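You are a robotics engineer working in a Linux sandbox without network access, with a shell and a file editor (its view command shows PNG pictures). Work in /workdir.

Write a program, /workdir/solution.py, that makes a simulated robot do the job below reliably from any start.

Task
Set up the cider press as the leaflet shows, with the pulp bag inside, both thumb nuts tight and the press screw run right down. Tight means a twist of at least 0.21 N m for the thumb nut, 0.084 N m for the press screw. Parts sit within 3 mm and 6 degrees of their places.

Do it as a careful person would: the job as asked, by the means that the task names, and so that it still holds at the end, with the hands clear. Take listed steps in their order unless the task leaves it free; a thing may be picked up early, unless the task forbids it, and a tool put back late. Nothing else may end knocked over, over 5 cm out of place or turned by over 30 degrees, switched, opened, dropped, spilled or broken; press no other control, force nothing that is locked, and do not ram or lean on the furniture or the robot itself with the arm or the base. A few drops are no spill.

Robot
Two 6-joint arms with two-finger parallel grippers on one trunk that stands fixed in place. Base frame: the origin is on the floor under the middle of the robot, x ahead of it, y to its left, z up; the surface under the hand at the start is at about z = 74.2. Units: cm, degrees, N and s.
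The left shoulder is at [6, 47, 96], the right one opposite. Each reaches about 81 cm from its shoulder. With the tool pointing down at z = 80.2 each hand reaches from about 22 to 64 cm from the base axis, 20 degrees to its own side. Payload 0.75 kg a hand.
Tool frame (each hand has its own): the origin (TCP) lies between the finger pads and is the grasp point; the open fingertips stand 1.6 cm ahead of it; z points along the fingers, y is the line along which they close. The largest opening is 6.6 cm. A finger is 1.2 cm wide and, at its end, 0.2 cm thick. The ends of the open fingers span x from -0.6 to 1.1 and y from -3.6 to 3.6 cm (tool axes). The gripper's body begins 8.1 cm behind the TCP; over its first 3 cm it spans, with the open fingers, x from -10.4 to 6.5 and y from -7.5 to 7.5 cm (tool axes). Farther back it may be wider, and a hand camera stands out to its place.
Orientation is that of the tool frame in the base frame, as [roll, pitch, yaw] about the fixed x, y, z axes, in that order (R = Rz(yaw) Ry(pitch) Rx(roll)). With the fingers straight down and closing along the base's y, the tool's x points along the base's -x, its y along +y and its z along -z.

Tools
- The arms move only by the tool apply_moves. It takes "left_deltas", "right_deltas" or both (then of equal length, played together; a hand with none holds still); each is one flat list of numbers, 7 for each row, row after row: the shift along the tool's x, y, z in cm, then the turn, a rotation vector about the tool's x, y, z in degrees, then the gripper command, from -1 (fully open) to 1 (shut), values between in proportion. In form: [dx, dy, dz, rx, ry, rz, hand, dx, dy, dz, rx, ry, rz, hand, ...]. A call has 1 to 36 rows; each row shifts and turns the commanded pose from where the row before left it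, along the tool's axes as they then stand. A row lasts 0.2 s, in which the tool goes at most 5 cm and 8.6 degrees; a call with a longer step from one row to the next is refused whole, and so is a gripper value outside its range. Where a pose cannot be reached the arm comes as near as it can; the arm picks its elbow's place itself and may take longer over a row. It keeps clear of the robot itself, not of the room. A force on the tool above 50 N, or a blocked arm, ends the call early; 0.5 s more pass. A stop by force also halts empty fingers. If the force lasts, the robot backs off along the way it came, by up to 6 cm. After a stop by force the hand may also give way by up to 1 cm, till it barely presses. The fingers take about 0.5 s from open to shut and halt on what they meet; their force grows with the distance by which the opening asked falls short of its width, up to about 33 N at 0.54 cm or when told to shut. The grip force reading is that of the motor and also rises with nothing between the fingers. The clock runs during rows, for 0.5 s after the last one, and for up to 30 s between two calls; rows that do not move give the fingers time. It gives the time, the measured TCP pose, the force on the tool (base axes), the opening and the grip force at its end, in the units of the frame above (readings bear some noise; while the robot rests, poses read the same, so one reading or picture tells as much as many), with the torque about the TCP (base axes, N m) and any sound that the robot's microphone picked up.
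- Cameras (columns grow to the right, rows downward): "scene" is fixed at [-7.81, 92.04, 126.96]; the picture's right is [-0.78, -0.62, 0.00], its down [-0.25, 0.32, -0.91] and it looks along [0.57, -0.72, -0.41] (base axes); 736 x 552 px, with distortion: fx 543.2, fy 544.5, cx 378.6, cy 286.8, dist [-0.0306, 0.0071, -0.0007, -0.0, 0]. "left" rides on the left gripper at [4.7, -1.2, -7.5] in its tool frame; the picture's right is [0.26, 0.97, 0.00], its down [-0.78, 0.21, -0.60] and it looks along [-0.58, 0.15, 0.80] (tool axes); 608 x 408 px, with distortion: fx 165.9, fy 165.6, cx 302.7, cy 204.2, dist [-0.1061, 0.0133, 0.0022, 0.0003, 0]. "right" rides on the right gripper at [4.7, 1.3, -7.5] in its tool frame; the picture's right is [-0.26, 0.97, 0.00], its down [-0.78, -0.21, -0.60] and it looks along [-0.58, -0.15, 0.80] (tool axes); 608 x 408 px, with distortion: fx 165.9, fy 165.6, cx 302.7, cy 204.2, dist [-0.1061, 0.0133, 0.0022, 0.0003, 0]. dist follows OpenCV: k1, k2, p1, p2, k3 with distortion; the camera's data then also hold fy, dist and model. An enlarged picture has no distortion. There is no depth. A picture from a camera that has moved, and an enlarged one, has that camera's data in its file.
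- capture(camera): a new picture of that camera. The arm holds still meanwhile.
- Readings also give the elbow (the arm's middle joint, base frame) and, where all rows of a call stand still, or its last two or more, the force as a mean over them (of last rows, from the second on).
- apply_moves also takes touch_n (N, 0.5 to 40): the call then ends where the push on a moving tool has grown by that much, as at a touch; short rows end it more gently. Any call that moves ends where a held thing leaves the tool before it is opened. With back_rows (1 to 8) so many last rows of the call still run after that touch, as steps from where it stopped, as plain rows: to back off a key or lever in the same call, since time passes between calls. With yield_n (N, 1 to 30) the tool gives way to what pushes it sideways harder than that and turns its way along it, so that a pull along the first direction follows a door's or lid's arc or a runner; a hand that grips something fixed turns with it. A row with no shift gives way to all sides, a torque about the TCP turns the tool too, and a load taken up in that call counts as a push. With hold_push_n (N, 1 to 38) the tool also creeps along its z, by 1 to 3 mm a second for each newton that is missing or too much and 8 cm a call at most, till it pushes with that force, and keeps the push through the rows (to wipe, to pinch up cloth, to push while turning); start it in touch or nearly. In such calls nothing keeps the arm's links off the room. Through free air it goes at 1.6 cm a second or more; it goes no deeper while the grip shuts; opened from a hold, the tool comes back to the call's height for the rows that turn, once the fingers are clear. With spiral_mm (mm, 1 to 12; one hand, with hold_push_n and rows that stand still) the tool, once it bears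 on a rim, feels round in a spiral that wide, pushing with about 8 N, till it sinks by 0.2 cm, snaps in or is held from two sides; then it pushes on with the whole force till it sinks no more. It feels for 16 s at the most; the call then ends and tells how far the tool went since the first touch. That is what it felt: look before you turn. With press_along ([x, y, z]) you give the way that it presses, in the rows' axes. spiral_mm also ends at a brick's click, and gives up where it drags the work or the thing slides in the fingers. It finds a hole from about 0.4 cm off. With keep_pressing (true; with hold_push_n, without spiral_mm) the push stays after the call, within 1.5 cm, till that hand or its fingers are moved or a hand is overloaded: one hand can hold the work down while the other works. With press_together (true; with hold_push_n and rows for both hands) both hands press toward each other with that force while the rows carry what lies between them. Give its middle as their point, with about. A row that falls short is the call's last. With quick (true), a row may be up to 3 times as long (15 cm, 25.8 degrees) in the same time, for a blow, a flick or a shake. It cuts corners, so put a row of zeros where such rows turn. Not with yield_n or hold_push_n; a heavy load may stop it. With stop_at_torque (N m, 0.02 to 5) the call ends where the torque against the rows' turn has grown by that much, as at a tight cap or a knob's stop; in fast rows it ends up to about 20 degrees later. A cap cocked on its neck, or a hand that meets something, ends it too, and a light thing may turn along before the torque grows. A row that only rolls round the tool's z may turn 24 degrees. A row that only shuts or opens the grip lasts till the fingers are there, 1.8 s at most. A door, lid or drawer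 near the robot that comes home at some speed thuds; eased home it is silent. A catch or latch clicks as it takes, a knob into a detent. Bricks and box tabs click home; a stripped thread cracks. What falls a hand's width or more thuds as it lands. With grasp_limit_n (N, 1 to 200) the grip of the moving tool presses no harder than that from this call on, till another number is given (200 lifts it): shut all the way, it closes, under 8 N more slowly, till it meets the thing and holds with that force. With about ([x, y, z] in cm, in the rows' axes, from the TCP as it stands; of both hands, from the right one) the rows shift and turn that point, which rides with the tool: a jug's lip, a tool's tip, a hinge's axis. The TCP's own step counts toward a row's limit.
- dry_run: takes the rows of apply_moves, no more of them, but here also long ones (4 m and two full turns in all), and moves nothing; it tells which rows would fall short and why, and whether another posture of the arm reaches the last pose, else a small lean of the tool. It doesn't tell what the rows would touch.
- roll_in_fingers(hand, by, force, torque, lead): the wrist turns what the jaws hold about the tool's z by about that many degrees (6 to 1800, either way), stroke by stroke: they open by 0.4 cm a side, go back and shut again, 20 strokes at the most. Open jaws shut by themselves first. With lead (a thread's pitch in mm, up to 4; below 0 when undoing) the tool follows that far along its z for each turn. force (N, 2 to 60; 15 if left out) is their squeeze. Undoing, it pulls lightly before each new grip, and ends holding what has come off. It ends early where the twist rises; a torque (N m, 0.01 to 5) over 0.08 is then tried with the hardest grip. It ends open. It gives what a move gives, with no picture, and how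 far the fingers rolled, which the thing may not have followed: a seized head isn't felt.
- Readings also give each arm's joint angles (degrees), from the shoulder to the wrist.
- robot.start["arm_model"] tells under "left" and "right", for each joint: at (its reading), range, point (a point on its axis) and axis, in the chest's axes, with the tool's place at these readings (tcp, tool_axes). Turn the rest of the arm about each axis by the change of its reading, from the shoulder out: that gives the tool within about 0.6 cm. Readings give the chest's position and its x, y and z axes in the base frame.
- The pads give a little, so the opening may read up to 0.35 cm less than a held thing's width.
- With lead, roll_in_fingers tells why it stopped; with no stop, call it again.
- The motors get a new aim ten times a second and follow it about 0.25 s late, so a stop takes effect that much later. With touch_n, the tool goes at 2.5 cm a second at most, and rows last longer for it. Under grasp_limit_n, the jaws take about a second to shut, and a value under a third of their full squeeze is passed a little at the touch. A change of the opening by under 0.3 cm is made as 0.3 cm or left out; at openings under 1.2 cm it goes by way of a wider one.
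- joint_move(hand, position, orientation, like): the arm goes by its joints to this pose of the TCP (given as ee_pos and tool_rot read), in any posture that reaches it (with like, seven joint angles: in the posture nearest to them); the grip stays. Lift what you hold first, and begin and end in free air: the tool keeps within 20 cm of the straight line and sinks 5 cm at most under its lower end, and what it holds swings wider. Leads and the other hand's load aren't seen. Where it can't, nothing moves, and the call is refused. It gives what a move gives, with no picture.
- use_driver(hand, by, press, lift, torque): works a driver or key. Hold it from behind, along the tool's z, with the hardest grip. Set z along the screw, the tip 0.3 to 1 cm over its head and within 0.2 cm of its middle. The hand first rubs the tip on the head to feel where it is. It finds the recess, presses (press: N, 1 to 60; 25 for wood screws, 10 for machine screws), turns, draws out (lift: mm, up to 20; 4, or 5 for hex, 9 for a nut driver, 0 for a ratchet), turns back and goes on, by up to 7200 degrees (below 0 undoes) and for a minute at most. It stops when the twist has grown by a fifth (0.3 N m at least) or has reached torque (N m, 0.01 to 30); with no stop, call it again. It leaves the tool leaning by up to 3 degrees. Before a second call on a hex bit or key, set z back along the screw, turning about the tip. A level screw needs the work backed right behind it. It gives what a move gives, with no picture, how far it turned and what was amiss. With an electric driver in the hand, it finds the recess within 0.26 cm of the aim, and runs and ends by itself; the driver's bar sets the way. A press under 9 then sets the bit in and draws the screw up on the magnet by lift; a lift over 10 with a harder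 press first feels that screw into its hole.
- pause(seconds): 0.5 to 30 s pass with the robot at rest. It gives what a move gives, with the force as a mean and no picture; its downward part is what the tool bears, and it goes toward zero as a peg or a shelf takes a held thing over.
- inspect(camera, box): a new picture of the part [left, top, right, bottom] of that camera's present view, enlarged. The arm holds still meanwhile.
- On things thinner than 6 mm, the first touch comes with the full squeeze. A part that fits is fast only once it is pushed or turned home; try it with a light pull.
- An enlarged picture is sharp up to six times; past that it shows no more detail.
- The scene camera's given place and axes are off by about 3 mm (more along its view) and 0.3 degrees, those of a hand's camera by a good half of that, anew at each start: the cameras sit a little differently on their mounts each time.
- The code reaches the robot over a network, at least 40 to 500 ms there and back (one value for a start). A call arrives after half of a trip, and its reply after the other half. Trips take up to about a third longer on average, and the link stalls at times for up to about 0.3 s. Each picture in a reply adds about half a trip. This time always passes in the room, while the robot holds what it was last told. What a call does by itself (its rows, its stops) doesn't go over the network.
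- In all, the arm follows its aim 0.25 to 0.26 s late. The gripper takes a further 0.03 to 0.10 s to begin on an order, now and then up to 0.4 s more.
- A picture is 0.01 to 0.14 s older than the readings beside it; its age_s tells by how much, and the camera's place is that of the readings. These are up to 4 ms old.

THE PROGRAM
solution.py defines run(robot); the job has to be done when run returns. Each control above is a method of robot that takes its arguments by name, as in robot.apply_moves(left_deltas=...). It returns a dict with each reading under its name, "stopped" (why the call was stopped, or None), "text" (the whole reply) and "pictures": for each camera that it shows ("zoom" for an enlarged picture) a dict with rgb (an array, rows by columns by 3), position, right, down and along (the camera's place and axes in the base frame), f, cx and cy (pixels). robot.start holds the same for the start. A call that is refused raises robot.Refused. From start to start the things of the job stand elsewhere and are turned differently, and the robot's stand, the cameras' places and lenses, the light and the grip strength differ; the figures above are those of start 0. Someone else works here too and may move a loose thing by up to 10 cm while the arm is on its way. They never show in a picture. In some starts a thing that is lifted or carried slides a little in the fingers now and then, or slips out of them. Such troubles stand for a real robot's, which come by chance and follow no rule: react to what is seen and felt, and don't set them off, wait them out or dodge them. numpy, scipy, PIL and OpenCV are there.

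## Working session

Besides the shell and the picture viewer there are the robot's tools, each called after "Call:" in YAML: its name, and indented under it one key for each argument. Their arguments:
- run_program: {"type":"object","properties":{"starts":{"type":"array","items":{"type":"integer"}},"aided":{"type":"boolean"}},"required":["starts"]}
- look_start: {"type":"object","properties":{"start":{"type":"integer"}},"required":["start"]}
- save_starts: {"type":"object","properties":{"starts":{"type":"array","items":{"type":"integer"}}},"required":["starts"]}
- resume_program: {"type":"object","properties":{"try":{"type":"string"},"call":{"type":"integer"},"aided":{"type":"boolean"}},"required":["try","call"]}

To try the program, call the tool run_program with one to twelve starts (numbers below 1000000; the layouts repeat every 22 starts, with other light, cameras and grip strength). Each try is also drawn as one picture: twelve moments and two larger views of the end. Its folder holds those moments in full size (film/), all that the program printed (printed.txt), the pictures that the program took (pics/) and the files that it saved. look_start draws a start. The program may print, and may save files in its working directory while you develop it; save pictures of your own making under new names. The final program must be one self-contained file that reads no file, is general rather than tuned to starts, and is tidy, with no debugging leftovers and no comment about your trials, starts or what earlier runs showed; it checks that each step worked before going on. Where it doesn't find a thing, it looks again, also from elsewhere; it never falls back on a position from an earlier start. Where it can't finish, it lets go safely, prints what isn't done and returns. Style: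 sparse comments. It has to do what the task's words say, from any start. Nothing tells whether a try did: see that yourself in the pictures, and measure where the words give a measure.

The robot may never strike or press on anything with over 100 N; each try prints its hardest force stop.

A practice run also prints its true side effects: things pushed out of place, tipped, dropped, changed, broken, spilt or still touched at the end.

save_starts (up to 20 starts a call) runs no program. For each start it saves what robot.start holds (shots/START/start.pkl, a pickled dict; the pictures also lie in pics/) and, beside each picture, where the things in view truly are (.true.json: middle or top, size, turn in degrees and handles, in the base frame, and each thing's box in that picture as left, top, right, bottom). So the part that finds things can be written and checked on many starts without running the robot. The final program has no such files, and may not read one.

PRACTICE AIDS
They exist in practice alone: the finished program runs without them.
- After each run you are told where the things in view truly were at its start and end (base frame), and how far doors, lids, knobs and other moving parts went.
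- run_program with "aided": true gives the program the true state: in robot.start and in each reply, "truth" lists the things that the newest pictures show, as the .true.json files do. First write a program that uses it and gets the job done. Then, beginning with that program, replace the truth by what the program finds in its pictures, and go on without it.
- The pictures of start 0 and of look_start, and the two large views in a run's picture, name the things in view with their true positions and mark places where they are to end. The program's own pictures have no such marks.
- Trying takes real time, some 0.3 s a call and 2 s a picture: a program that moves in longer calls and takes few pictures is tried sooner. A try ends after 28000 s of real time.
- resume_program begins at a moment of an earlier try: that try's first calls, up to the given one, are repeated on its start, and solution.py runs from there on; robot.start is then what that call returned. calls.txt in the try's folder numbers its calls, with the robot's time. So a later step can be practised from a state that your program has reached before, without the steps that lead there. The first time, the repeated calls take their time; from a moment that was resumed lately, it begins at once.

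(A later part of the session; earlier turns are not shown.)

```bash
cd /workdir; rm -f runs/035_*/ob/*.pkl runs/046_*/ob/*.pkl; du -sh runs/* | sort -h | tail -5; du -sh runs; df -h . | tail -1; cat src/a_geom.py src/f_arm.py
```

```text
1.3G	runs/047_start122
1.3G	runs/047_start133
1.3G	runs/047_start135
1.4G	runs/047_start132
1.6G	runs/047_start124
30G	runs
/dev/vda        252G   32G   50G  39% /
"""Sets up the cider press.

Models of the parts are fitted to the hand cameras' pictures, which also calibrates the arms. The left hand draws
the base within reach and fits the parts in the leaflet's order; the right hand passes it what lies on its side.
Each step is checked, and begun again after a mishap."""
from itertools import product

import cv2
import numpy as np
from scipy.cluster.vq import kmeans2, vq
from scipy.linalg import block_diag, eigvalsh
from scipy.spatial import ConvexHull
from scipy.spatial.transform import Rotation

UP = np.array([0.0, 0.0, 1.0])
RAD = np.pi / 180
RANDOM = np.random.default_rng(0)


class Trouble(Exception):
    pass


class Dropped(Trouble):
    pass


class Unseen(Trouble):
    pass


# ---------------------------------------------------------------- geometry (cm, degrees)

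def norm(v):
    return float(np.linalg.norm(v))


def unit(v):
    v = np.asarray(v, float)
    return v / max(norm(v), 1e-12)


def flat(v):
    return np.array([v[0], v[1], 0.0])


def turn(v):
    return cv2.Rodrigues(np.asarray(v, float) * RAD)[0]


def turn_of(R):
    return Rotation.from_matrix(R).as_rotvec() / RAD


def rz(a):
    return turn([0, 0, a])


def heading(v):
    return float(np.arctan2(v[1], v[0]) / RAD)


def bearing(a):
    return np.array([np.cos(a * RAD), np.sin(a * RAD), 0.0])


def wrap(a, period=360):
    return (a + period / 2) % period - period / 2


def angle(a, b):
    return float(np.arccos(np.clip(unit(a) @ unit(b), -1, 1)) / RAD)


def frame(R=None, p=(0, 0, 0)):
    T = np.eye(4)
    if R is not None:
        T[:3, :3] = R
    T[:3, 3] = p
    return T


def shift(x=0.0, y=0.0, z=0.0):
    return frame(None, (x, y, z))


def moved(T, d):
    return frame(T[:3, :3], T[:3, 3] + d)


def inv(T):
    return frame(T[:3, :3].T, -T[:3, :3].T @ T[:3, 3])


def at(T, P):
    return np.asarray(P, float) @ T[:3, :3].T + T[:3, 3]


def nudge(T, d):
    return frame(turn(d[3:]) @ T[:3, :3], T[:3, 3] + d[:3])


def gap(A, B):
    return np.r_[B[:3, 3] - A[:3, 3], turn_of(B[:3, :3] @ A[:3, :3].T)]


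def upright(R):
    u, _, vt = np.linalg.svd(R)
    return u @ vt


# ---------------------------------------------------------------- arms

class Arm:
    """Joints, as read: waist, shoulder, elbow, forearm, wrist, roll. Poses are true ones, as far as known."""

    OFFSETS = [1.0, 0.7, 0.8, 2.5, 2.5, 5.0]
    FLEX = [0.04, 0.08, 0.08, 0.12, 0.16, 0.2]
    MOUNT = [0.17] * 3 + [0.2] * 3
    FOOT = [0.35] * 3 + [0.4, 0.4, 0]
    PLAY = np.array([0.2, 0.75, 0.45, 0.15, 0.25, 0.18])
    SAG = np.array([0, -0.45, 0.05, 0, 0, 0])
    GIVE = np.array([0.6, 0.12, 0.24, 0.6, 0.47, 0])

    def __init__(self, robot, belief, side):
        self.robot, self.belief, self.side = robot, belief, side
        model = robot.start["arm_model"][side]
        self.limits = np.delete(model["range"], 2, 0) + np.outer([2, 0, 2, 2, 2, 2], [1, -1])
        shoulder, elbow, wrist = (np.array(model["point"][k]) for k in (1, 3, 5))
        self.shoulder = shoulder + robot.start["chest position"]
        self.links = norm(elbow - shoulder), norm(wrist - elbow), norm(model["tcp"] - wrist)
        self.bend = model["at"][3] - angle(elbow - shoulder, wrist - elbow)
        self.offsets, self.flex, self.mount, self.foot = map(belief.grow, (self.OFFSETS, self.FLEX, self.MOUNT, self.FOOT))
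        self.play = self.PLAY
        self.read(robot.start)
        self.command, self.way, self.grip, self.held, self.ahead = self.q + self.SAG, np.zeros(6), -1.0, 0.0, 0.0
        self.wide = View(robot.start["pictures"][side])
        self.lens = inv(self.fk(self.q)) @ self.wide.T
        self.senses = np.sign((np.delete(model["axis"], 2, 0) * self.chain(self.q)[2]).sum(1))
        belief.arms.append(self)

    def chain(self, q):
        upper = rz(q[0]) @ turn([0, q[1] + self.bend, 0])
        fore = upper @ turn([0, q[2] - self.bend, 0]) @ rz(q[3])
        R = fore @ turn([0, q[4], 0]) @ rz(q[5])
        elbow = self.shoulder + self.links[0] * upper[:, 2]
        wrist = elbow + self.links[1] * fore[:, 2]
        return (frame(R, wrist + self.links[2] * R[:, 2]), np.array([self.shoulder] * 2 + [elbow] + [wrist] * 3),
                np.array([UP, upper[:, 1], upper[:, 1], fore[:, 2], fore[:, 1], R[:, 2]]))

    def fk(self, q):
        return self.chain(q)[0]

    def ik(self, T, flipped, stoop=np.inf):
        """Joint angles for T; where the shoulder would have to stoop more, the elbow bends instead."""
        a, b, c = self.links
        w = T[:3, 3] - c * T[:3, 2] - self.shoulder
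        fold = np.arccos(np.clip((w @ w - a * a - b * b) / (2 * a * b), -1, 1))
        fold = max(fold, 2 * RAD * (angle(w, UP) - self.bend - stoop))
        lean = angle(w, UP) - np.arctan2(b * np.sin(fold), a + b * np.cos(fold)) / RAD
        R = (rz(heading(w)) @ turn([0, lean + fold / RAD, 0])).T @ T[:3, :3]
        sign = -1 if flipped else 1
        return np.array([heading(w), lean - self.bend, fold / RAD + self.bend,
                         heading(sign * R[:, 2]), sign * angle(R[:, 2], UP), heading(sign * R[2] * [-1, 1, 0])])

    def error(self):
        return self.belief.x[self.offsets] + self.belief.x[self.flex]

    def seat(self):
        return nudge(shift(*self.shoulder), self.belief.x[self.foot]) @ shift(*-self.shoulder)

    def joints_for(self, T, like=None):
        """Joint angles in the posture of like, as far as the joints go, or else in the posture that leaves more room."""
        def solution(flipped, stoop=np.inf):
            return wrap(self.ik(inv(self.seat()) @ T, flipped, stoop + self.error()[1]) - self.error())

        if like is not None:
            low, high = (self.limits + [0.5, -0.5]).T
            return np.clip(like + wrap(solution(like[4] < 0, high[1]) - like), low, high)
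        return max(map(solution, (False, True)), key=lambda q: min(self.room(q) - 10 * (q[4] < 0), 20) + 6 * (q[4] * self.q[4] > 0))

    def room(self, q, wrist=12):
        """Degrees to spare before a joint's end, the straight elbow or the straight wrist."""
        return min((q - self.limits[:, 0]).min(), (self.limits[:, 1] - q).min(), q[2] - self.bend - 16, abs(q[4]) - wrist)

    def pose(self, q=None):
        return self.seat() @ self.fk((self.q if q is None else q) + self.error())

    def twist(self):
        _, points, hinges = self.chain(self.q + self.error())
        J = np.zeros((6, len(self.belief.x)))
        J[:, self.offsets] = J[:, self.flex] = np.c_[np.cross(points, hinges) * RAD, hinges].T
        J[:, self.foot] = twists(np.eye(3), self.shoulder)
        return J

    def camera(self):
        return self.pose() @ nudge(self.lens, self.belief.x[self.mount])

    def camera_twist(self):
        J = self.twist()
        J[:, self.mount] = twists(self.pose()[:3, :3], self.camera()[:3, 3])
        return J

    def read(self, reply):
        side = self.side
        R = Rotation.from_euler("xyz", reply[side + "_tool_rot"], degrees=True).as_matrix()
        self.q = self.ik(frame(R, reply[side + "_ee_pos"]), reply[side + "_joint angles"][5] < 0)
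        self.opening, self.force = reply[side + "_opening"], np.array(reply[side + "_wrist_force"])
        self.torque = -float(R[:, 2] @ reply[side + "_moment"])

    def call(self, control, **arguments):
        before = self.q
        reply = getattr(self.robot, control)(**arguments)
        for arm in self.belief.arms:
            arm.read(reply)
        self.belief.fade(self.flex, 0.99 * np.exp(-norm(self.q - before) / 60), self.FLEX)
        if reply["stopped"] or "out of reach" in reply["text"]:
            reply["stopped"] = reply["stopped"] or "out of reach"
            self.lose_command()
        for arm in self.belief.arms:
            for part in arm.load():
                if arm.grip > 0.99 and arm.opening < 0.6 * arm.held:
                    part.put(None, shift(z=-self.belief.table) @ part.pose(), np.zeros(6))
                    part.known = False
                    raise Dropped(f"the {part.name} slipped from the {arm.side} hand")
        return reply

    def picture(self, points=None, margin=0.0):
        """A picture, enlarged around the points if there are any."""
        if points is None:
            shot = self.robot.capture(camera=self.side)["pictures"][self.side]
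        else:
            self.wide.T = self.camera()
            uv, size = self.wide.project(points), self.wide.size
            low, high = np.clip(uv.min(0) - margin, 0, size), np.clip(uv.max(0) + margin, 0, size)
            half = size / 2 * np.clip(((high - low) / size).max(), 0.17, 1)
            middle = np.clip((low + high) / 2, half, size - half)
            box = [int(v) for v in np.r_[middle - half, middle + half]]
            shot = self.robot.inspect(camera=self.side, box=box)["pictures"]["zoom"]
        view = View(shot)
        self.q = self.ik(view.T @ inv(self.lens), self.q[4] < 0)
        view.T = self.camera()
        return view

    def rows(self, command):
        A, B = self.fk(self.command), self.fk(command)
        step = inv(A) @ B
        n = int(max(norm(step[:3, 3]) / 4.8, norm(turn_of(step[:3, :3])) / 8.3)) + 1
        if n > 1:
            return [v for c in np.linspace(self.command, command, n + 1)[1:] for v in self.rows(c)]
        self.command = command
        return [float(v) for v in (*step[:3, 3], *turn_of(step[:3, :3]), self.grip)]

    def follow(self, path, free=True, **options):
        """Runs through joint angles, each command leading by the joint's friction."""
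        for k in range(1, len(path)):
            if path[k][4] * path[0][4] < 0:
                return self.follow(path[:k]) or self.flip(path[k]) or self.follow(path[k:])
        rows, held, first = [], self.q.copy(), self.way.copy()
        for q in path:
            moves = np.abs(q - held) > np.where((q - held) * self.way > 0, 0, 0.06)
            way = np.where(moves, np.sign(q - held), self.way)
            turns = way != self.way
            if (self.play * turns).max() > 0.3 and norm(q - held) < 2:
                rows += self.rows(np.where(turns, held + self.SAG + 0.8 * way * self.play, self.command))
            self.way, held = way, np.where(moves, q, held)
            rows += self.rows(np.where(moves, q + self.SAG + way * self.play, self.command))
        start, reply = self.q, None
        for k in range(0, len(rows), 7 * 36):
            reply = self.call("apply_moves", **{self.side + "_deltas": rows[k:k + 7 * 36]}, **options)
            if reply["stopped"]:
                return reply["stopped"]
        if free:
            travel = np.abs(self.q - start)
            over = np.clip((self.q - held) * self.way, -0.3, 0.3) * (first * self.way < 0) * (travel < 8)
            self.play = np.clip(self.play - 0.05 * over, 0.6 * self.PLAY, 1.7 * self.PLAY)
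            lead = np.clip(self.command - self.q - self.SAG, -self.play, self.play)
            lead = np.where((self.q - start) * self.way > 0.3, self.way * self.play, lead)
            self.command = self.command + np.minimum(0.6 + travel / 20, 1) * (self.q + self.SAG + lead - self.command)
        return None

    def flip(self, q):
        """Bends the wrist the other way; rows cannot lead it through its straight position."""
        T, self.command = self.fk(q + self.SAG), q + self.SAG
        return self.call("joint_move", hand=self.side, position=T[:3, 3].tolist(), like=np.insert(q * self.senses, 2, 0).tolist(),
                         orientation=Rotation.from_matrix(T[:3, :3]).as_euler("xyz", degrees=True).tolist())["stopped"]

    def lose_command(self):
        self.command, self.way = self.q + self.SAG, np.zeros(6)

    def relax(self):
        """Stops pressing on whatever the hand touches."""
        self.way = np.zeros(6)
        self.call("apply_moves", **{self.side + "_deltas": self.rows(self.q + self.SAG)})

    def eased(self, length):
        """Shares of a way that takes this many rows at full speed, with a soft start and end."""
        length *= 1 + 1.5 * any(part.heavy for part in self.load())
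        n = int(np.ceil(length + min(2.5 * np.sqrt(length), 2.5)))
        speed = np.minimum(np.minimum(np.arange(1, n + 1) / 2, np.arange(n, 0, -1) / 3.5), 1)
        return np.cumsum(speed) / speed.sum()

    def line(self, T, speed=3.0, start=None):
        start = self.q if start is None else start
        A = self.pose(start)
        d = gap(A, T)
        return [self.joints_for(nudge(A, t * d), start) for t in self.eased(max(norm(d[:3]), norm(d[3:]) / 2, 1e-3) / speed)]

    def arc(self, q, start=None):
        start = self.q if start is None else start
        if start[4] * q[4] < 0:
            a, b = (start + np.clip((abs(start[4]) + side) / abs(q[4] - start[4]), 0, 1) * (q - start) for side in (-9, 9))
            return self.arc(a, start) + [b] + self.arc(q, b)
        poses = [self.fk(start + t * (q - start)) for t in np.linspace(0, 1, 6)]
        steps = np.array([gap(A, B) for A, B in zip(poses, poses[1:])])
        length = 5 * max(np.linalg.norm(steps[:, :3], axis=1).max() / 4, np.linalg.norm(steps[:, 3:], axis=1).max() / 7.5)
        return [start + t * (q - start) for t in self.eased(max(length, 1e-3))]

    def glide(self, T, speed=3.0, **options):
        path = self.line(T, speed)
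        if np.abs(np.diff([self.q] + path, axis=0)).max() > 60:
            raise Trouble(f"the {self.side} wrist cannot follow")
        return self.follow(path, **options)

    def pulling(self, T, force):
        """The joint angles to ask for so that the hand stands at T while it exerts this force."""
        q = self.joints_for(T)
        tool, points, hinges = self.chain(q)
        return q + self.GIVE * (np.cross(tool[:3, 3] - points, force) * hinges).sum(1) / 100

    def off(self, T):
        d = gap(self.pose(), T)
        return norm(d[:3]) + 0.1 * norm(d[3:])

    def fingers(self, opening, squeeze=200):
        self.grip = float(np.clip(1 - opening / 3.3, -1, 1))
        self.call("apply_moves", **{self.side + "_deltas": [0] * 6 + [self.grip]}, grasp_limit_n=squeeze)

    def roll(self, to, step=23.5, **options):
        """Turns the last joint alone; tells whether it was stopped."""
        by = to - self.command[5]
        n = int(abs(by) / step) + 1
        self.command, self.way[5] = np.r_[self.command[:5], to], np.sign(by)
        rows = [0, 0, 0, 0, 0, float(by / n), self.grip] * n
        return bool(self.call("apply_moves", **{self.side + "_deltas": rows}, **options)["stopped"])

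    def spare(self, T):
        return self.room(self.joints_for(T))

    def strain(self, T):
        """A cost for holding a heavy load with the wrist far out."""
        return 0.4 * max(norm(flat(at(T, [0, 0, -self.links[2]]) - self.shoulder)) - 34, 0)

    def stretch(self, point):
        """Centimetres to spare with the hand straight down at this point."""
        return 0.962 * sum(self.links[:2]) - norm(point + self.links[2] * UP - self.shoulder)

    def within(self, T):
        """The pose, drawn toward the shoulder as far as it takes to reach it."""
        inward = unit(flat(self.shoulder - T[:3, 3]))
        for _ in range(25):
            if self.joints_for(T)[2] - self.bend > 20:
                break
            T = moved(T, inward)
        return T

    def aimed(self, point, tilt, swerve=0.0, roll=0.0):
        """The hand's axes for pointing down at a point, tilted away from the shoulder."""
        return rz(heading(point - self.shoulder) + swerve) @ turn([0, 180 - tilt, 0]) @ rz(swerve + roll)

    def lookout(self, point, distance, tilt=0.0, swerve=0.0, roll=0.0):
        """A pose within reach from which the camera sees the point along the fingers."""
        for more in range(0, 50, 5):
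            R = self.aimed(point, tilt + more, swerve, roll)
            T = frame(R, point - distance * R[:, 2] - R @ self.lens[:3, 3])
            if self.spare(T) > 5:
                break
        return self.within(T)

    def load(self):
        return [part for part in self.belief.known if part.parent is self]

    def jaws(self):
        return finger_solids(self.opening + 0.14 * (self.grip > 0.99))

    def shape(self, opening=None):
        """Points of the hand and, unless an opening is given, of what it holds; in its own frame."""
        spread = [0, (self.opening if opening is None else opening) / 2, 0]
        return np.concatenate([FINGER_CLOUD + spread, (FINGER_CLOUD + spread) * [1, -1, 1], BODY_CLOUD]
                              + [part.body(part.local()) for part in self.load() if opening is None])

    def forearm(self, T):
        """Points of the forearm, with the wrist's motor on its side, for the hand at T."""
        _, points, hinges = self.chain(self.joints_for(T) + self.error())
        return points[3] + FOREARM_CLOUD @ [np.cross(hinges[4], hinges[3]), hinges[4], hinges[3]]

    def distance(self, P):
        T, points, hinges = self.chain(self.q + self.error())
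        P = at(inv(self.seat()), P)
        along = np.clip((P - points[2]) @ hinges[3], 0, self.links[1])
        forearm = np.linalg.norm(P - points[2] - along[:, None] * hinges[3], axis=1).min() - 4
        local = at(inv(T), P)
        return min(forearm, *(solid.distance(local).min() for solid in self.jaws() + BODY))
```

```bash
cd /workdir; sed -n 1,420p src/i_hands.py
```

```text
class Grip:
    """A hold on a part: the point between the pads, how far ahead of the TCP it lies, and the hand's axes.

    The hand may come with a lean and a skew, which the part takes on about the pivot as the pads shut."""

    def __init__(self, point, width, tilt=0.0, ahead=0.0, way=0.0, play=1.8, lie=np.eye(3), lean=0.0, skew=0.0,
                 favour=0.0, pivot=(0, 0, 0)):
        self.point, self.width, self.ahead, self.play = point, width, ahead, play
        self.axes, pivot = lie.T @ downward(point, tilt, way)[:3, :3], shift(*pivot) @ shift(z=ahead)
        self.lean = pivot @ frame(turn([lean, 0, 0] + skew * downward(point, tilt)[2, :3])) @ inv(pivot)
        self.cost = tilt / 25 + abs(lean) / 3 + abs(skew) / 10 - favour
        self.cant = norm(turn_of(self.lean[:3, :3]))

    def hold(self, scale):
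        return frame(self.axes, np.multiply(self.point, scale)) @ shift(z=-self.ahead)

    def pose(self, scale):
        return self.hold(scale) @ self.lean

    def opening(self, scale):
        return min(self.width * scale + self.play, 6.6)


def way_back(T):
    """The way in which a hand at T best comes off what is between its pads."""
    return -T[:3, 2] if T[2, 2] > -0.52 else unit(UP - T[:3, 1] * T[2, 1])


def low_grip(y, floor, width, tilt):
    """A grip whose fingertips just clear the floor."""
    return Grip((0, y, floor + 0.25 + 0.6 * np.cos(tilt * RAD) + np.sin(tilt * RAD)), width, tilt, 1.05)


def cross_grips(rest, points, axis, width, tilts=(0, 15, 30, 45, 56), favour=0.0):
    """Grips from above across a limb, along this axis, of a part that rests thus."""
    return [Grip(at(inv(rest), [x, y, max(z, low_grip(0, 0, 0, tilt).point[2])]), width, tilt, 1.05,
                 heading(rest[:3, axis]) + way, 1.3 + abs(skew) / 12, rest[:3, :3], skew=skew, favour=favour)
            for x, y, z in at(rest, points) for tilt in tilts for way in (0, 180) for skew in about(28 * (tilt > 40), 28)]


TILTS = (0, 15, 30)
# The grips by which the left hand fits each part, and all those by which a hand can take it.
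GRIPS = {"stave": [Grip((0, 0, STAVE_LENGTH - 0.3), 0.96, 15, way=180, play=2.0)],
         "hoop": [low_grip(y, 0.75, 1.65, tilt) for tilt in TILTS for y in (-5.6, 5.6)],
         "bag": [Grip((0, 0, 11 + tilt / 500), 1.9, tilt, 1.05) for tilt in (*TILTS, 42, 52)],
         "plate": [low_grip(0, 0.85, 4.4, tilt) for tilt in TILTS],
         "beam": [low_grip(0, 0, 2.92, tilt) for tilt in TILTS]
         + [Grip((0, 0, 1.15), 2.92, ahead=1.05, play=1.2, lean=lean) for lean in (-11, 11)],
         "nut": [low_grip(0, 0.15, 2.9, 0)],
         "screw": [Grip((0, 0, 0), 2.68, ahead=0.8)]}
HANDLES = {"stave": GRIPS["stave"] + [Grip((0, 0, STAVE_LENGTH - 6.5), 0.96, 62, play=2.0, favour=6)]
           + [Grip((0, 0, STAVE_LENGTH - 0.9), width, tilt, 1.05, way, 1.3, favour=-1.5)
              for width, way in ((0.96, 0), (2.5, 90)) for tilt in (-18, 0, 18)]
           + [grip for rest, width in zip(RESTS["stave"], (2.5, 0.96))
              for grip in cross_grips(rest, [(0, 0, z) for z in (4.5, 2.6, 1.0)], 2, width)],
           "hoop": GRIPS["hoop"] + cross_grips(RESTS["hoop"][1], [(0, 6.33, 0.6)], 0, 0.25, TILTS),
           "bag": GRIPS["bag"],
           "plate": GRIPS["plate"] + [low_grip(0, 0.85, 4.4, 45)]
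           + [Grip((-3.3, 0, 0.39), 0.77, 90, 1.05, 0, 6, turn([90 * k, 0, 0]), 24 * k, pivot=(0, -2.4 * k, 4.3)) for k in (-1, 1)],
           "beam": GRIPS["beam"] + [grip for rest, width in zip(RESTS["beam"], (2.92, 1.5, 2.92))
                                    for grip in cross_grips(rest, [(-7, 0, 0.75), (7, 0, 0.75)], 0, width, (25, 45))],
           "nut": [low_grip(0, 0, 2.9, tilt) for tilt in (*TILTS, 40, 52)],
           "screw": [grip for spin in (-7, 7) for x, z in ((-3.1, 0), (3.1, 0), (0, -3.4), (0, -4.8), (0, -6), (0, -7.5))
                     for grip in cross_grips(lying(85, 0, spin, 1.34), [(x, 0, z)], *((0, 0.8) if x else (2, 1.22)),
                                             favour=-(x ** 2 + (z + 2.5) ** 2) / 8)]}
# Where the pads can meet on each part: the middle and half sizes of a box, the turn of their line from y, and the width.
PINCHES = {"stave": [((0, 0, 3), (1, 0, 2.7), (0, 0, 0), 0.96), ((0, 0, 3), (0, 0.45, 2.7), (0, 0, 90), 2.5)],
           "hoop": [((0, 5.6, 1.6), 0, (0, 0, 0), 1.65), ((0, 6.33, 0.4), 0, (0, 0, 0), 0.25), ((6, 0, 0.93), 0, (90, 0, 0), 1.86)],
           "bag": [((0, 0, 10.7), (0.2, 0, 0.4), (0, 0, 0), 1.9)],
           "plate": [((0, 0, 2), (0.3, 0, 0.6), (0, 0, 0), 4.4), ((3.3, 0, 0.39), (0.6, 0, 0), (90, 0, 0), 0.77)],
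           "beam": [((6.5, 0, 0.75), (5, 0, 0.6), (0, 0, 0), 2.92), ((7, 0, 0.75), (4.5, 1.1, 0), (90, 0, 0), 1.5)],
           "nut": [((0, 0, 0.68), (0.2, 0, 0.65), (0, 0, 0), 2.9), ((0, 0, 0.68), (1.1, 0, 0), (90, 0, 0), 1.35)],
           "screw": [pinch for a in range(0, 180, 15) for pinch in (((0, 0, -5.2), (0, 0, 2.8), (0, 0, a), 1.22),
                                                                    ((3.1, 0, 0), (0.7, 0, 0), (a, 0, 0), 0.8))]}
# For a held part: the share of its edges that shows if it has not slid, and how it may swing and spin between the pads.
SLIDES = {"stave": (0.62, about(48, 6), [0]), "hoop": (0.75, about(32, 4), about(5, 5)), "bag": (0.62, about(40, 8), about(8, 8)),
          "plate": (0.62, about(40, 8), [0]), "beam": (0.88, about(40, 4), [0]), "nut": (0.62, about(40, 8), [0]),
          "screw": (0.62, about(144, 8), about(32, 16))}


def pinch_grip(pinch, u):
    """The grip at a pinch that is given by seven numbers between -1 and 1."""
    middle, half, lie, width = pinch
    tilt, lean, skew = 200 * u[3], 28 * u[4] ** 3, 28 * u[5] ** 3
    grip = Grip(middle + half * u[:3], width, tilt, 1.05, 180 * (u[6] > 0), 1.1 + np.hypot(lean, skew) / 14, turn(lie), lean, skew)
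    grip.cost = (grip.cant / 15) ** 2
    return grip


class Hands(Bench):
    def best_turn(self, arm, part, T, G, opening, rise=3.0, ignore=(), roll=None, step=0):
        """Merit of the best of the part's like turns at T, for a hand that holds it at G, and that turn."""
        best = (-1000, -1000, np.eye(4))
        ignore = [part, *ignore] + [self.bag] * (part is self.plate and self.bag.parent is self.base)
        for like in part.likes(step):
            E = T @ like @ G
            if E[2, 2] < -0.25:
                merit = self.merit(arm, E, ignore, opening) + min(arm.spare(moved(E, rise * UP)) - 5, 0)
                merit -= 0 if roll is None else abs(arm.joints_for(E)[5] - roll) / 3
                best = max(best, (merit - part.heavy * arm.strain(E), merit, like), key=lambda choice: choice[0])
        return best[1:]

    def rate(self, arm, part, T, grip):
        return self.best_turn(arm, part, T, grip.pose(self.scale), grip.opening(self.scale), ignore=self.belief.arms)[0]

    def rate_held(self, arm, part, T, grip, rise=3.0):
        return self.best_turn(arm, part, T, grip.hold(self.scale), grip.width + 0.8, rise, self.belief.arms)[0]

    def plan_grip(self, arm, part, grips, goal=None, rise=3.0):
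        """The best grip for taking the part from where it is and setting it at the goal, and the merit of taking it."""
        best = (-np.inf, -np.inf, None)
        for grip in sorted(grips, key=lambda grip: grip.cost):
            if best[0] > -1.5 - grip.cost:
                break
            G = grip.pose(self.scale)
            merit, like = self.best_turn(arm, part, part.pose(), G, grip.opening(self.scale), ignore=self.belief.arms)
            score = merit - grip.cost + 3 * min(merit + 5, 0) - part.heavy * arm.strain(part.pose() @ like @ G)
            if goal is not None and score > best[0]:
                score += self.rate_held(arm, part, goal, grip, rise)
            best = max(best, (score, merit, grip), key=lambda choice: choice[0])
        return best[1:]

    def close_in(self, arm, T, point=(0, 0, 0), tolerance=0.1, way=UP):
        """Comes down to T in shrinking steps, until the point of the hand is over its place."""
        miss = np.inf
        for k in range(7):
            stopped = arm.glide(T if k else moved(T, 0.6 * way), 1.0 if k else 1.5) or ""
            before, miss = miss, at(T, point) - at(arm.pose(), point)
            log("close_in", miss, gap(arm.pose(), T)[3:])
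            if "force" in stopped or k > 1 and norm(miss) > 1 and norm(miss - before) < 0.3:
                raise Trouble(f"the {arm.side} hand met something")
            if k and (norm(miss - 0.7 * way * (miss @ way)) < tolerance or arm.force @ way > 22 and norm(miss) < 0.7):
                break

    def shut_on(self, arm, part, width, cant=0):
        arm.fingers(0)
        log("grip", part.name, arm.opening, width * self.scale)
        if not -0.65 < arm.opening - width * self.scale < (0.6 if part is self.bag else 0.35) + cant / 30:
            raise Trouble(f"the {arm.side} hand missed the {part.name}")
        arm.held = min(arm.opening, width * self.scale)

    def attach(self, arm, part, grip):
        """Shuts the hand on the part, which the pads centre."""
        self.shut_on(arm, part, grip.width, grip.cant)
        G, arm.ahead = grip.hold(self.scale), grip.ahead
        slip, across = gap(G, inv(part.pose()) @ arm.pose() @ inv(grip.lean)), G[:3, 1]
        slip = np.r_[slip[:3] - across * (slip[:3] @ across), across * (slip[3:] @ across)]
        part.put(arm, inv(nudge(G, slip)), IN_HAND)

    def sight(self, arm, part, doubt=NUDGED, marks=()):
        """Checks from where the hand is that the part, and what carries it, is still there."""
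        parts = [part, *marks] + [part.parent] * isinstance(part.parent, Part)
        parts[-1].doubt(doubt * [1, 1, 1, 1, 1, parts[-1].period > 0])
        shares = self.belief.observe(arm, arm.picture(part.body(), 20), parts, 0.45)
        if shares[part] < 0.45:
            lost = parts[-1] if shares[parts[-1]] < 0.45 else part
            lost.known = False
            raise Trouble(f"the {lost.name} is not where it was")

    def approach(self, arm, part, grip):
        """From where the open hand best comes to this grip."""
        T, hold = part.pose() @ grip.pose(self.scale), part.pose() @ grip.hold(self.scale)

        def clear(way):
            sweep = [gap(T, arm.within(moved(T, k * way)))[:3] for k in (0.7, 1.5, 3, 5)]
            return min(self.clearance(arm, T, (), grip.opening(self.scale), sweep), 0.3)

        return max([way_back(T if T[2, 2] > -0.52 else hold), way_back(T), -T[:3, 2], UP], key=clear)

    def pick(self, arm, part, grip):
        G, opening = grip.pose(self.scale), grip.opening(self.scale)
        merit, like = self.best_turn(arm, part, part.pose(), G, opening)
        if merit < -12:
            raise Trouble(f"the {arm.side} hand cannot get at the {part.name}")
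        stray = part.parent is None and (part is self.screw or not part.resting(part.start))
        part.relabel(like)
        arm.grip, way = 1 - opening / 3.3, self.approach(arm, part, grip)
        log("pick", arm.side, part.name, np.round(grip.point, 2), "tilt", angle((part.pose() @ G)[:3, 2], -UP), "cant", grip.cant, "cost", grip.cost, merit)
        posture = arm.joints_for(part.pose() @ G)
        on_table = part.parent is None and part.body()[:, 2].min() < self.table + 1.2
        try:
            for back in [5 * way + 7 * UP] * (part.parent is self.rack and arm is self.right) + [5 * way]:
                self.travel(arm, arm.within(moved(part.pose() @ G, back)), posture)
                self.sight(arm, part, STRAYED if stray else NUDGED)
            self.close_in(arm, moved(part.pose() @ G, 2.2 * way), tolerance=0.2, way=way)
            self.sight(arm, part, JOGGED)
            self.close_in(arm, part.pose() @ G, (0, 0, 1), 0.12, way)
            if arm.off(part.pose() @ G) > 0.7:
                raise Trouble(f"the {arm.side} hand does not get down to the {part.name}")
            self.attach(arm, part, grip)
        except Trouble:
            grip.cost += 1.5 * (part in self.belief.known)
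            self.misses += 1
            raise
        self.misses = 0
        for reach in (49 if part.heavy else np.inf, 45, 38):
            if on_table:
                self.draw_in(arm, reach)
            way = self.way_up(arm, arm.pose()) if on_table else UP
            lift = next((k for k in (3.5, 7, 10) if self.clearance(arm, moved(arm.pose(), k * way)) > 0.3), 13)
            T = arm.within(moved(arm.pose(), lift * way))
            arm.glide(T, 1.2)
            if not on_table or (T - arm.pose())[2, 3] < 1.6:
                break

    def draw_in(self, arm, reach):
        """Slides the load to within this reach of the shoulder, which cannot raise much at full stretch."""
        T, home = moved(arm.pose(), 0.8 * UP), flat(arm.shoulder - arm.pose()[:3, 3])
        steps = [k * bearing(heading(home) + a) for a in about(60, 15) for k in (3, 6, 9, 12, 15)] * int(norm(home) > reach + 2)
        free = [d for d in steps if arm.spare(moved(T, d)) > 3 and self.clearance(arm, T, sweep=np.linspace(0, d, 8)[1:]) > 0.6]
        if free:
            arm.glide(moved(T, 0.6 * UP), 1.0, free=False)
            arm.glide(moved(T, 0.6 * UP + min(free, key=lambda d: max(norm(home - d), reach) + 0.05 * norm(d))), 2.0)

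    def let_go(self, arm, part, parent, sigma):
        ground = shift(z=self.table) if parent is None else parent.pose()
        part.put(parent, inv(ground) @ part.pose(), sigma)
        if arm.force[2] > 15:
            arm.relax()
        arm.fingers(arm.opening + 0.8)
        arm.glide(arm.within(moved(arm.pose(), 4 * way_back(arm.pose()))), 1.5)

    def follow_slide(self, arm, part, marks):
        """Fits a held part from each pose that it may have swung to between the pads; gives the best fit's share of edges."""
        def fit(E, doubt=SLID):
            belief.x, belief.P = x.copy(), P.copy()
            part.put(holder, E, doubt)
            share = belief.observe(arm, view, [part, *marks])[part]
            size = len(belief.trace(arm, view, [part]).get(part, ()))
            rating = (share + 3 * belief.closeness(arm, view, part) + sight.likeness(arm, [part])) * size / (size + 30)
            return rating + haze.score(moved(part.pose(), -self.table * UP)), share, belief.x, belief.P, E, part.local()

        belief, holder, T, pivot = self.belief, part.parent, part.local(), shift(z=part.parent.ahead)
        limb = T[:3, 0 if abs((inv(T) @ pivot)[0, 3]) > 1.5 else 2] if part is self.screw else np.eye(3)[0]
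        poses = [pivot @ frame(turn([0, a, 0]) @ turn(b * limb)) @ inv(pivot) @ T for a, b in product(*SLIDES[part.name][1:])]
        view, part.known = arm.picture(np.concatenate([part.body(holder.pose() @ E) for E in poses]), 30), False
        sight, part.known = Sight(arm, view), True
        haze, x, P = Silhouettes(part, [sight]), belief.x, belief.P
        fits = [fit(T, SLID / 2)]
        for _ in range(3):
            fits = sorted([*fits, *map(fit, poses)], key=lambda found: -found[0])
            poses = [found[-1] for found in fits[:3]]
        _, share, belief.x, belief.P, part.start, _ = fits[0]
        return share

    def check_hold(self, arm, part, marks=(), points=None):
        """Looks at a held part, with the marks beside it; gives the degrees by which it has slid in the fingers."""
        T = part.local()
        part.doubt(IN_HAND * [1.2, 1, 1.4, 1 + 1.5 * (part is self.hoop), 1, 1])
        away = unit(part.point(z=part.level) - arm.camera()[:3, 3]) @ part.ground()[:3, :3]
        depths = [np.r_[0.45 * k * away, 0, 0, 0] for k in about(2 * (part in self.staves), 1)]
        view = arm.picture(part.body() if points is None else points, 14)
        shares = self.belief.best_fit(arm, view, [part, *marks], part.slot, depths, 1)
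        if marks and max(map(shares.get, marks)) < 0.4:
            self.base.known = False
            raise Trouble("the base is not where it was")
        share = shares[part] if shares[part] >= SLIDES[part.name][0] else self.follow_slide(arm, part, marks)
        slid = norm(gap(T, part.local())[3:])
        if shares[part] < SLIDES[part.name][0]: log("slid", part.name, shares[part], share, gap(T, part.local()))
        if share < (0.55 if part is self.screw and slid > 20 else 0.4):
            part.put(part.parent, T, SLID)
            raise Unseen(f"the {part.name} does not show in the {part.parent.side} hand")
        return slid

    def lower(self, arm, part, goal, depth, marks=(), push=0.4, foot=(0, 0, 0), roll=None, rim=0.0):
        """Lowers the held part to goal(), a seat this deep.

        A shallow seat that seems to be missed is compared with its rim, which is felt that far aside.
        The beam is held aside for a look at the posts, which it hides; it rocks if it meets one of them."""
        def hand(height, aside=0):
            return moved(goal() @ twist @ inv(part.local()), height * UP + aside)

        def sink(height, aside=0, **options):
            arm.glide(hand(height, aside), 0.5, free=False, **options)
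            return (at(part.pose(), foot) - at(goal() @ twist, foot))[2]

        def look(doubt):
            self.base.doubt(doubt * JOGGED)
            return self.check_hold(arm, part, marks, np.r_[part.body(), part.body(goal())])

        def hover():
            self.travel(arm, arm.within(hand(depth + 2.0, 4.5 * spans * hand(0)[:3, 1])))

        spans = part is self.beam and depth > 0
        for _ in range(3):
            hold = inv(part.local())
            merit, twist = self.best_turn(arm, part, goal(), hold, arm.held + 0.8, depth + 1.5, self.belief.arms, roll, 5 * bool(roll))
            log("goal", part.name, merit)
            if merit < -14:
                raise Trouble(f"the {part.name} sits badly in the {arm.side} hand")
            hover()
            if look(1) < 8:
                break
        mouth, stuck = depth - 0.45 if depth else np.inf, 0
        for attempt, aside in enumerate([0, 0, *circle(0.16, 4), *circle(0.3, 4) @ rz(45)]):
            self.close_in(arm, hand(depth + 1.1, aside), at(part.local(), foot), 0.3)
            look(0)
            self.close_in(arm, hand(depth + 0.4, aside), at(part.local(), foot), 0.08)
            short = sink(max(depth - 0.9, -push), aside)
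            log("lower", part.name, attempt, short, depth, gap(arm.pose(), hand(short)), arm.force)
            if short < mouth and not (spans and look(0) > 3):
                if short > 1.2:
                    short = sink(0.6, touch_n=12)
                if short < (1.2 if spans else 1.8) and depth > 0.9 - push:
                    short = sink(-push)
                log("seated", part.name, short, gap(arm.pose(), hand(short)), arm.force)
                if short < 0.6 or spans or stuck and (short < 3 or not depth):
                    return
                stuck += 1
            arm.glide(moved(arm.pose(), 3 * UP) if spans else hand(depth + 1.1), 1.0)
            if stuck > 1:
                break
            if spans:
                hover()
            elif rim and not attempt:
                aside = rim * arm.pose()[:3, 1]
                self.close_in(arm, hand(depth + 0.4, aside), at(part.local(), foot), 0.15)
                mouth = sink(depth - 0.9, aside) - 0.2
                log("rim", mouth + 0.2, arm.force)
                arm.glide(hand(depth + 1.1, aside), 1.0)
            elif rim and attempt < 4:
                mouth += 0.03
            look(1)
        raise Trouble(f"the {part.name} does not go in")

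    def set_down(self, arm, part, spot):
        """Lays the part on the table; by touch, if it does not show in the hand. A spot where that fails is shunned."""
        goal, sure = moved(spot, self.table * UP), part.resting(spot)
        self.shunned.append(part.body(goal))
        try:
            self.check_hold(arm, part)
            self.lower(arm, part, lambda: goal, 0, push=0.25)
        except Unseen:
            G, sure = inv(part.local()), False
            T = goal @ self.best_turn(arm, part, goal, G, arm.opening + 0.8)[1] @ G
            self.travel(arm, arm.within(moved(T, 9 * UP)))
            arm.glide(T, 0.5, free=False, touch_n=15)
        self.shunned.pop()
        self.let_go(arm, part, None, ON_TABLE)
        self.lay(part, spot)
        part.known = sure
        if sure:
            self.sight(arm, part, JOGGED)
        else:
            self.find_again(part)

    def apart(self, H, G):
        """The room between two hands that hold a part at H and G."""
        P = at(inv(H) @ G, self.left.shape(4))
        return min(solid.distance(P).min() + (solid not in BODY) for solid in BODY + OPEN_FINGERS)

    def passing(self, part):
        """The grips from which the left hand can take the part over."""
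        holds = [like @ grip.pose(self.scale) for like in part.likes() for grip in GRIPS[part.name]]
        return [grip for grip in self.handles(part) if any(self.apart(grip.hold(self.scale), G) > 1.5 for G in holds)]

    def fits(self, part, grip):
        """Whether the grip touches the part with the pads alone."""
        return part.distance(at(grip.pose(self.scale), self.left.shape(grip.opening(self.scale) - 0.8)), np.eye(4)) > 0

    def handles(self, part):
        return [grip for grip in HANDLES[part.name] if grip in GRIPS[part.name] or self.fits(part, grip)]

    def usable(self, arm, part):
        return [grip for grip in self.handles(part) if self.rate(arm, part, part.pose(), grip) > -6]

    def improvised(self, arm, part):
        """Grips for a part that lies awkwardly: the best of many random ones, and of small changes to those."""
        pinches, found = PINCHES[part.name], []
        draws = [(pinches[k % len(pinches)], RANDOM.uniform(-1, 1, 7)) for k in range(3000 // len(part.likes()) + 150)]
        for spread in (0.25, 0.15, 0.2, 0.1, 0.1, 0):
            for pinch, u in draws:
                grip = pinch_grip(pinch, u)
                if self.fits(part, grip):
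                    found.append((self.rate(arm, part, part.pose(), grip) - grip.cost, grip, pinch, u))
            found = sorted((choice for choice in found if choice[0] > -100), key=lambda choice: -choice[0])
            if not found or found[0][0] > -4:
                break
            sigma = spread * np.r_[2, 2, 2, 0.3, 1, 1, 0]
            draws = [(pinch, np.clip(RANDOM.normal(u, sigma), -1, 1)) for _, _, pinch, u in found[:8] * 10]
        log("improvised", arm.side, [round(float(f[0]), 1) for f in found[:5]], len(found))
        return [grip for score, grip, _, _ in found if score > max(min(found[0][0] - 2, -6), -12)]

    def meeting(self, part):
        """Where both hands have room to hold the part that is in the right one, its like turn and the left's grip."""
        left, right = self.left, self.right
        holds = [(min(self.apart(inv(part.local() @ like), grip.pose(self.scale)) - 2, 0), like, grip)
                 for grip in GRIPS[part.name] for like in part.likes()]
        edge, choices, best = self.inland(), [], (-30, None)
        for room, like, grip in sorted((hold for hold in holds if hold[0] > -1.7), key=lambda hold: -hold[0])[:4]:
            H, G = inv(part.local() @ like), grip.pose(self.scale)
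            for lean, x, y, way in product((0, 15, 30, 50, 70, 90), (25, 30, 35), (-3, 3), (75, 100)):
                R = rz(way) @ turn([0, lean, 0]) @ rz(-heading(H[:3, 2]))
                T = frame(R, [x, y, self.table + 30] - R @ G[:3, 3])
                spare = min(room, left.spare(T @ G @ shift(z=-6)) - 4, right.spare(T @ H @ shift(z=-7)))
                swing = angle(part.pose()[:3, :3] @ like[:3, 2], T[:3, 2])
                choices.append((10 * spare - swing / 30 + 0.2 * min(edge[cells(T[:3, 3])] - 12, 0), T, like, grip, H, G))
        for merit, T, like, grip, H, G in sorted(choices, key=lambda choice: -choice[0]):
            if merit > best[0]:
                merit += self.merit(right, T @ H, [left]) + self.merit(left, T @ G, [right, part])
                best = max(best, (merit, (T, like, grip)), key=lambda choice: choice[0])
        if best[1] is None:
            raise Trouble(f"the {part.name} cannot be handed over")
        return best[1]

    def hand_over(self, part):
        """The right hand holds the part at a place between the arms, and the left grips it there unless it has slid."""
        left, right = self.left, self.right
        place, like, grip = self.meeting(part)
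        part.relabel(like)
        G, left.grip = grip.pose(self.scale), 1 - grip.opening(self.scale) / 3.3
        self.park(left, 16 if part.name in ("stave", "screw") else 35)
        self.travel(right, place @ inv(part.local()))
        self.travel(left, part.pose() @ G @ shift(z=-5.5))
        part.doubt(IN_HAND * 1.7)
        for back in (2.6, 0):
            if self.check_hold(left, part) > 10:
                left.glide(left.within(left.pose() @ shift(z=-3)))
```

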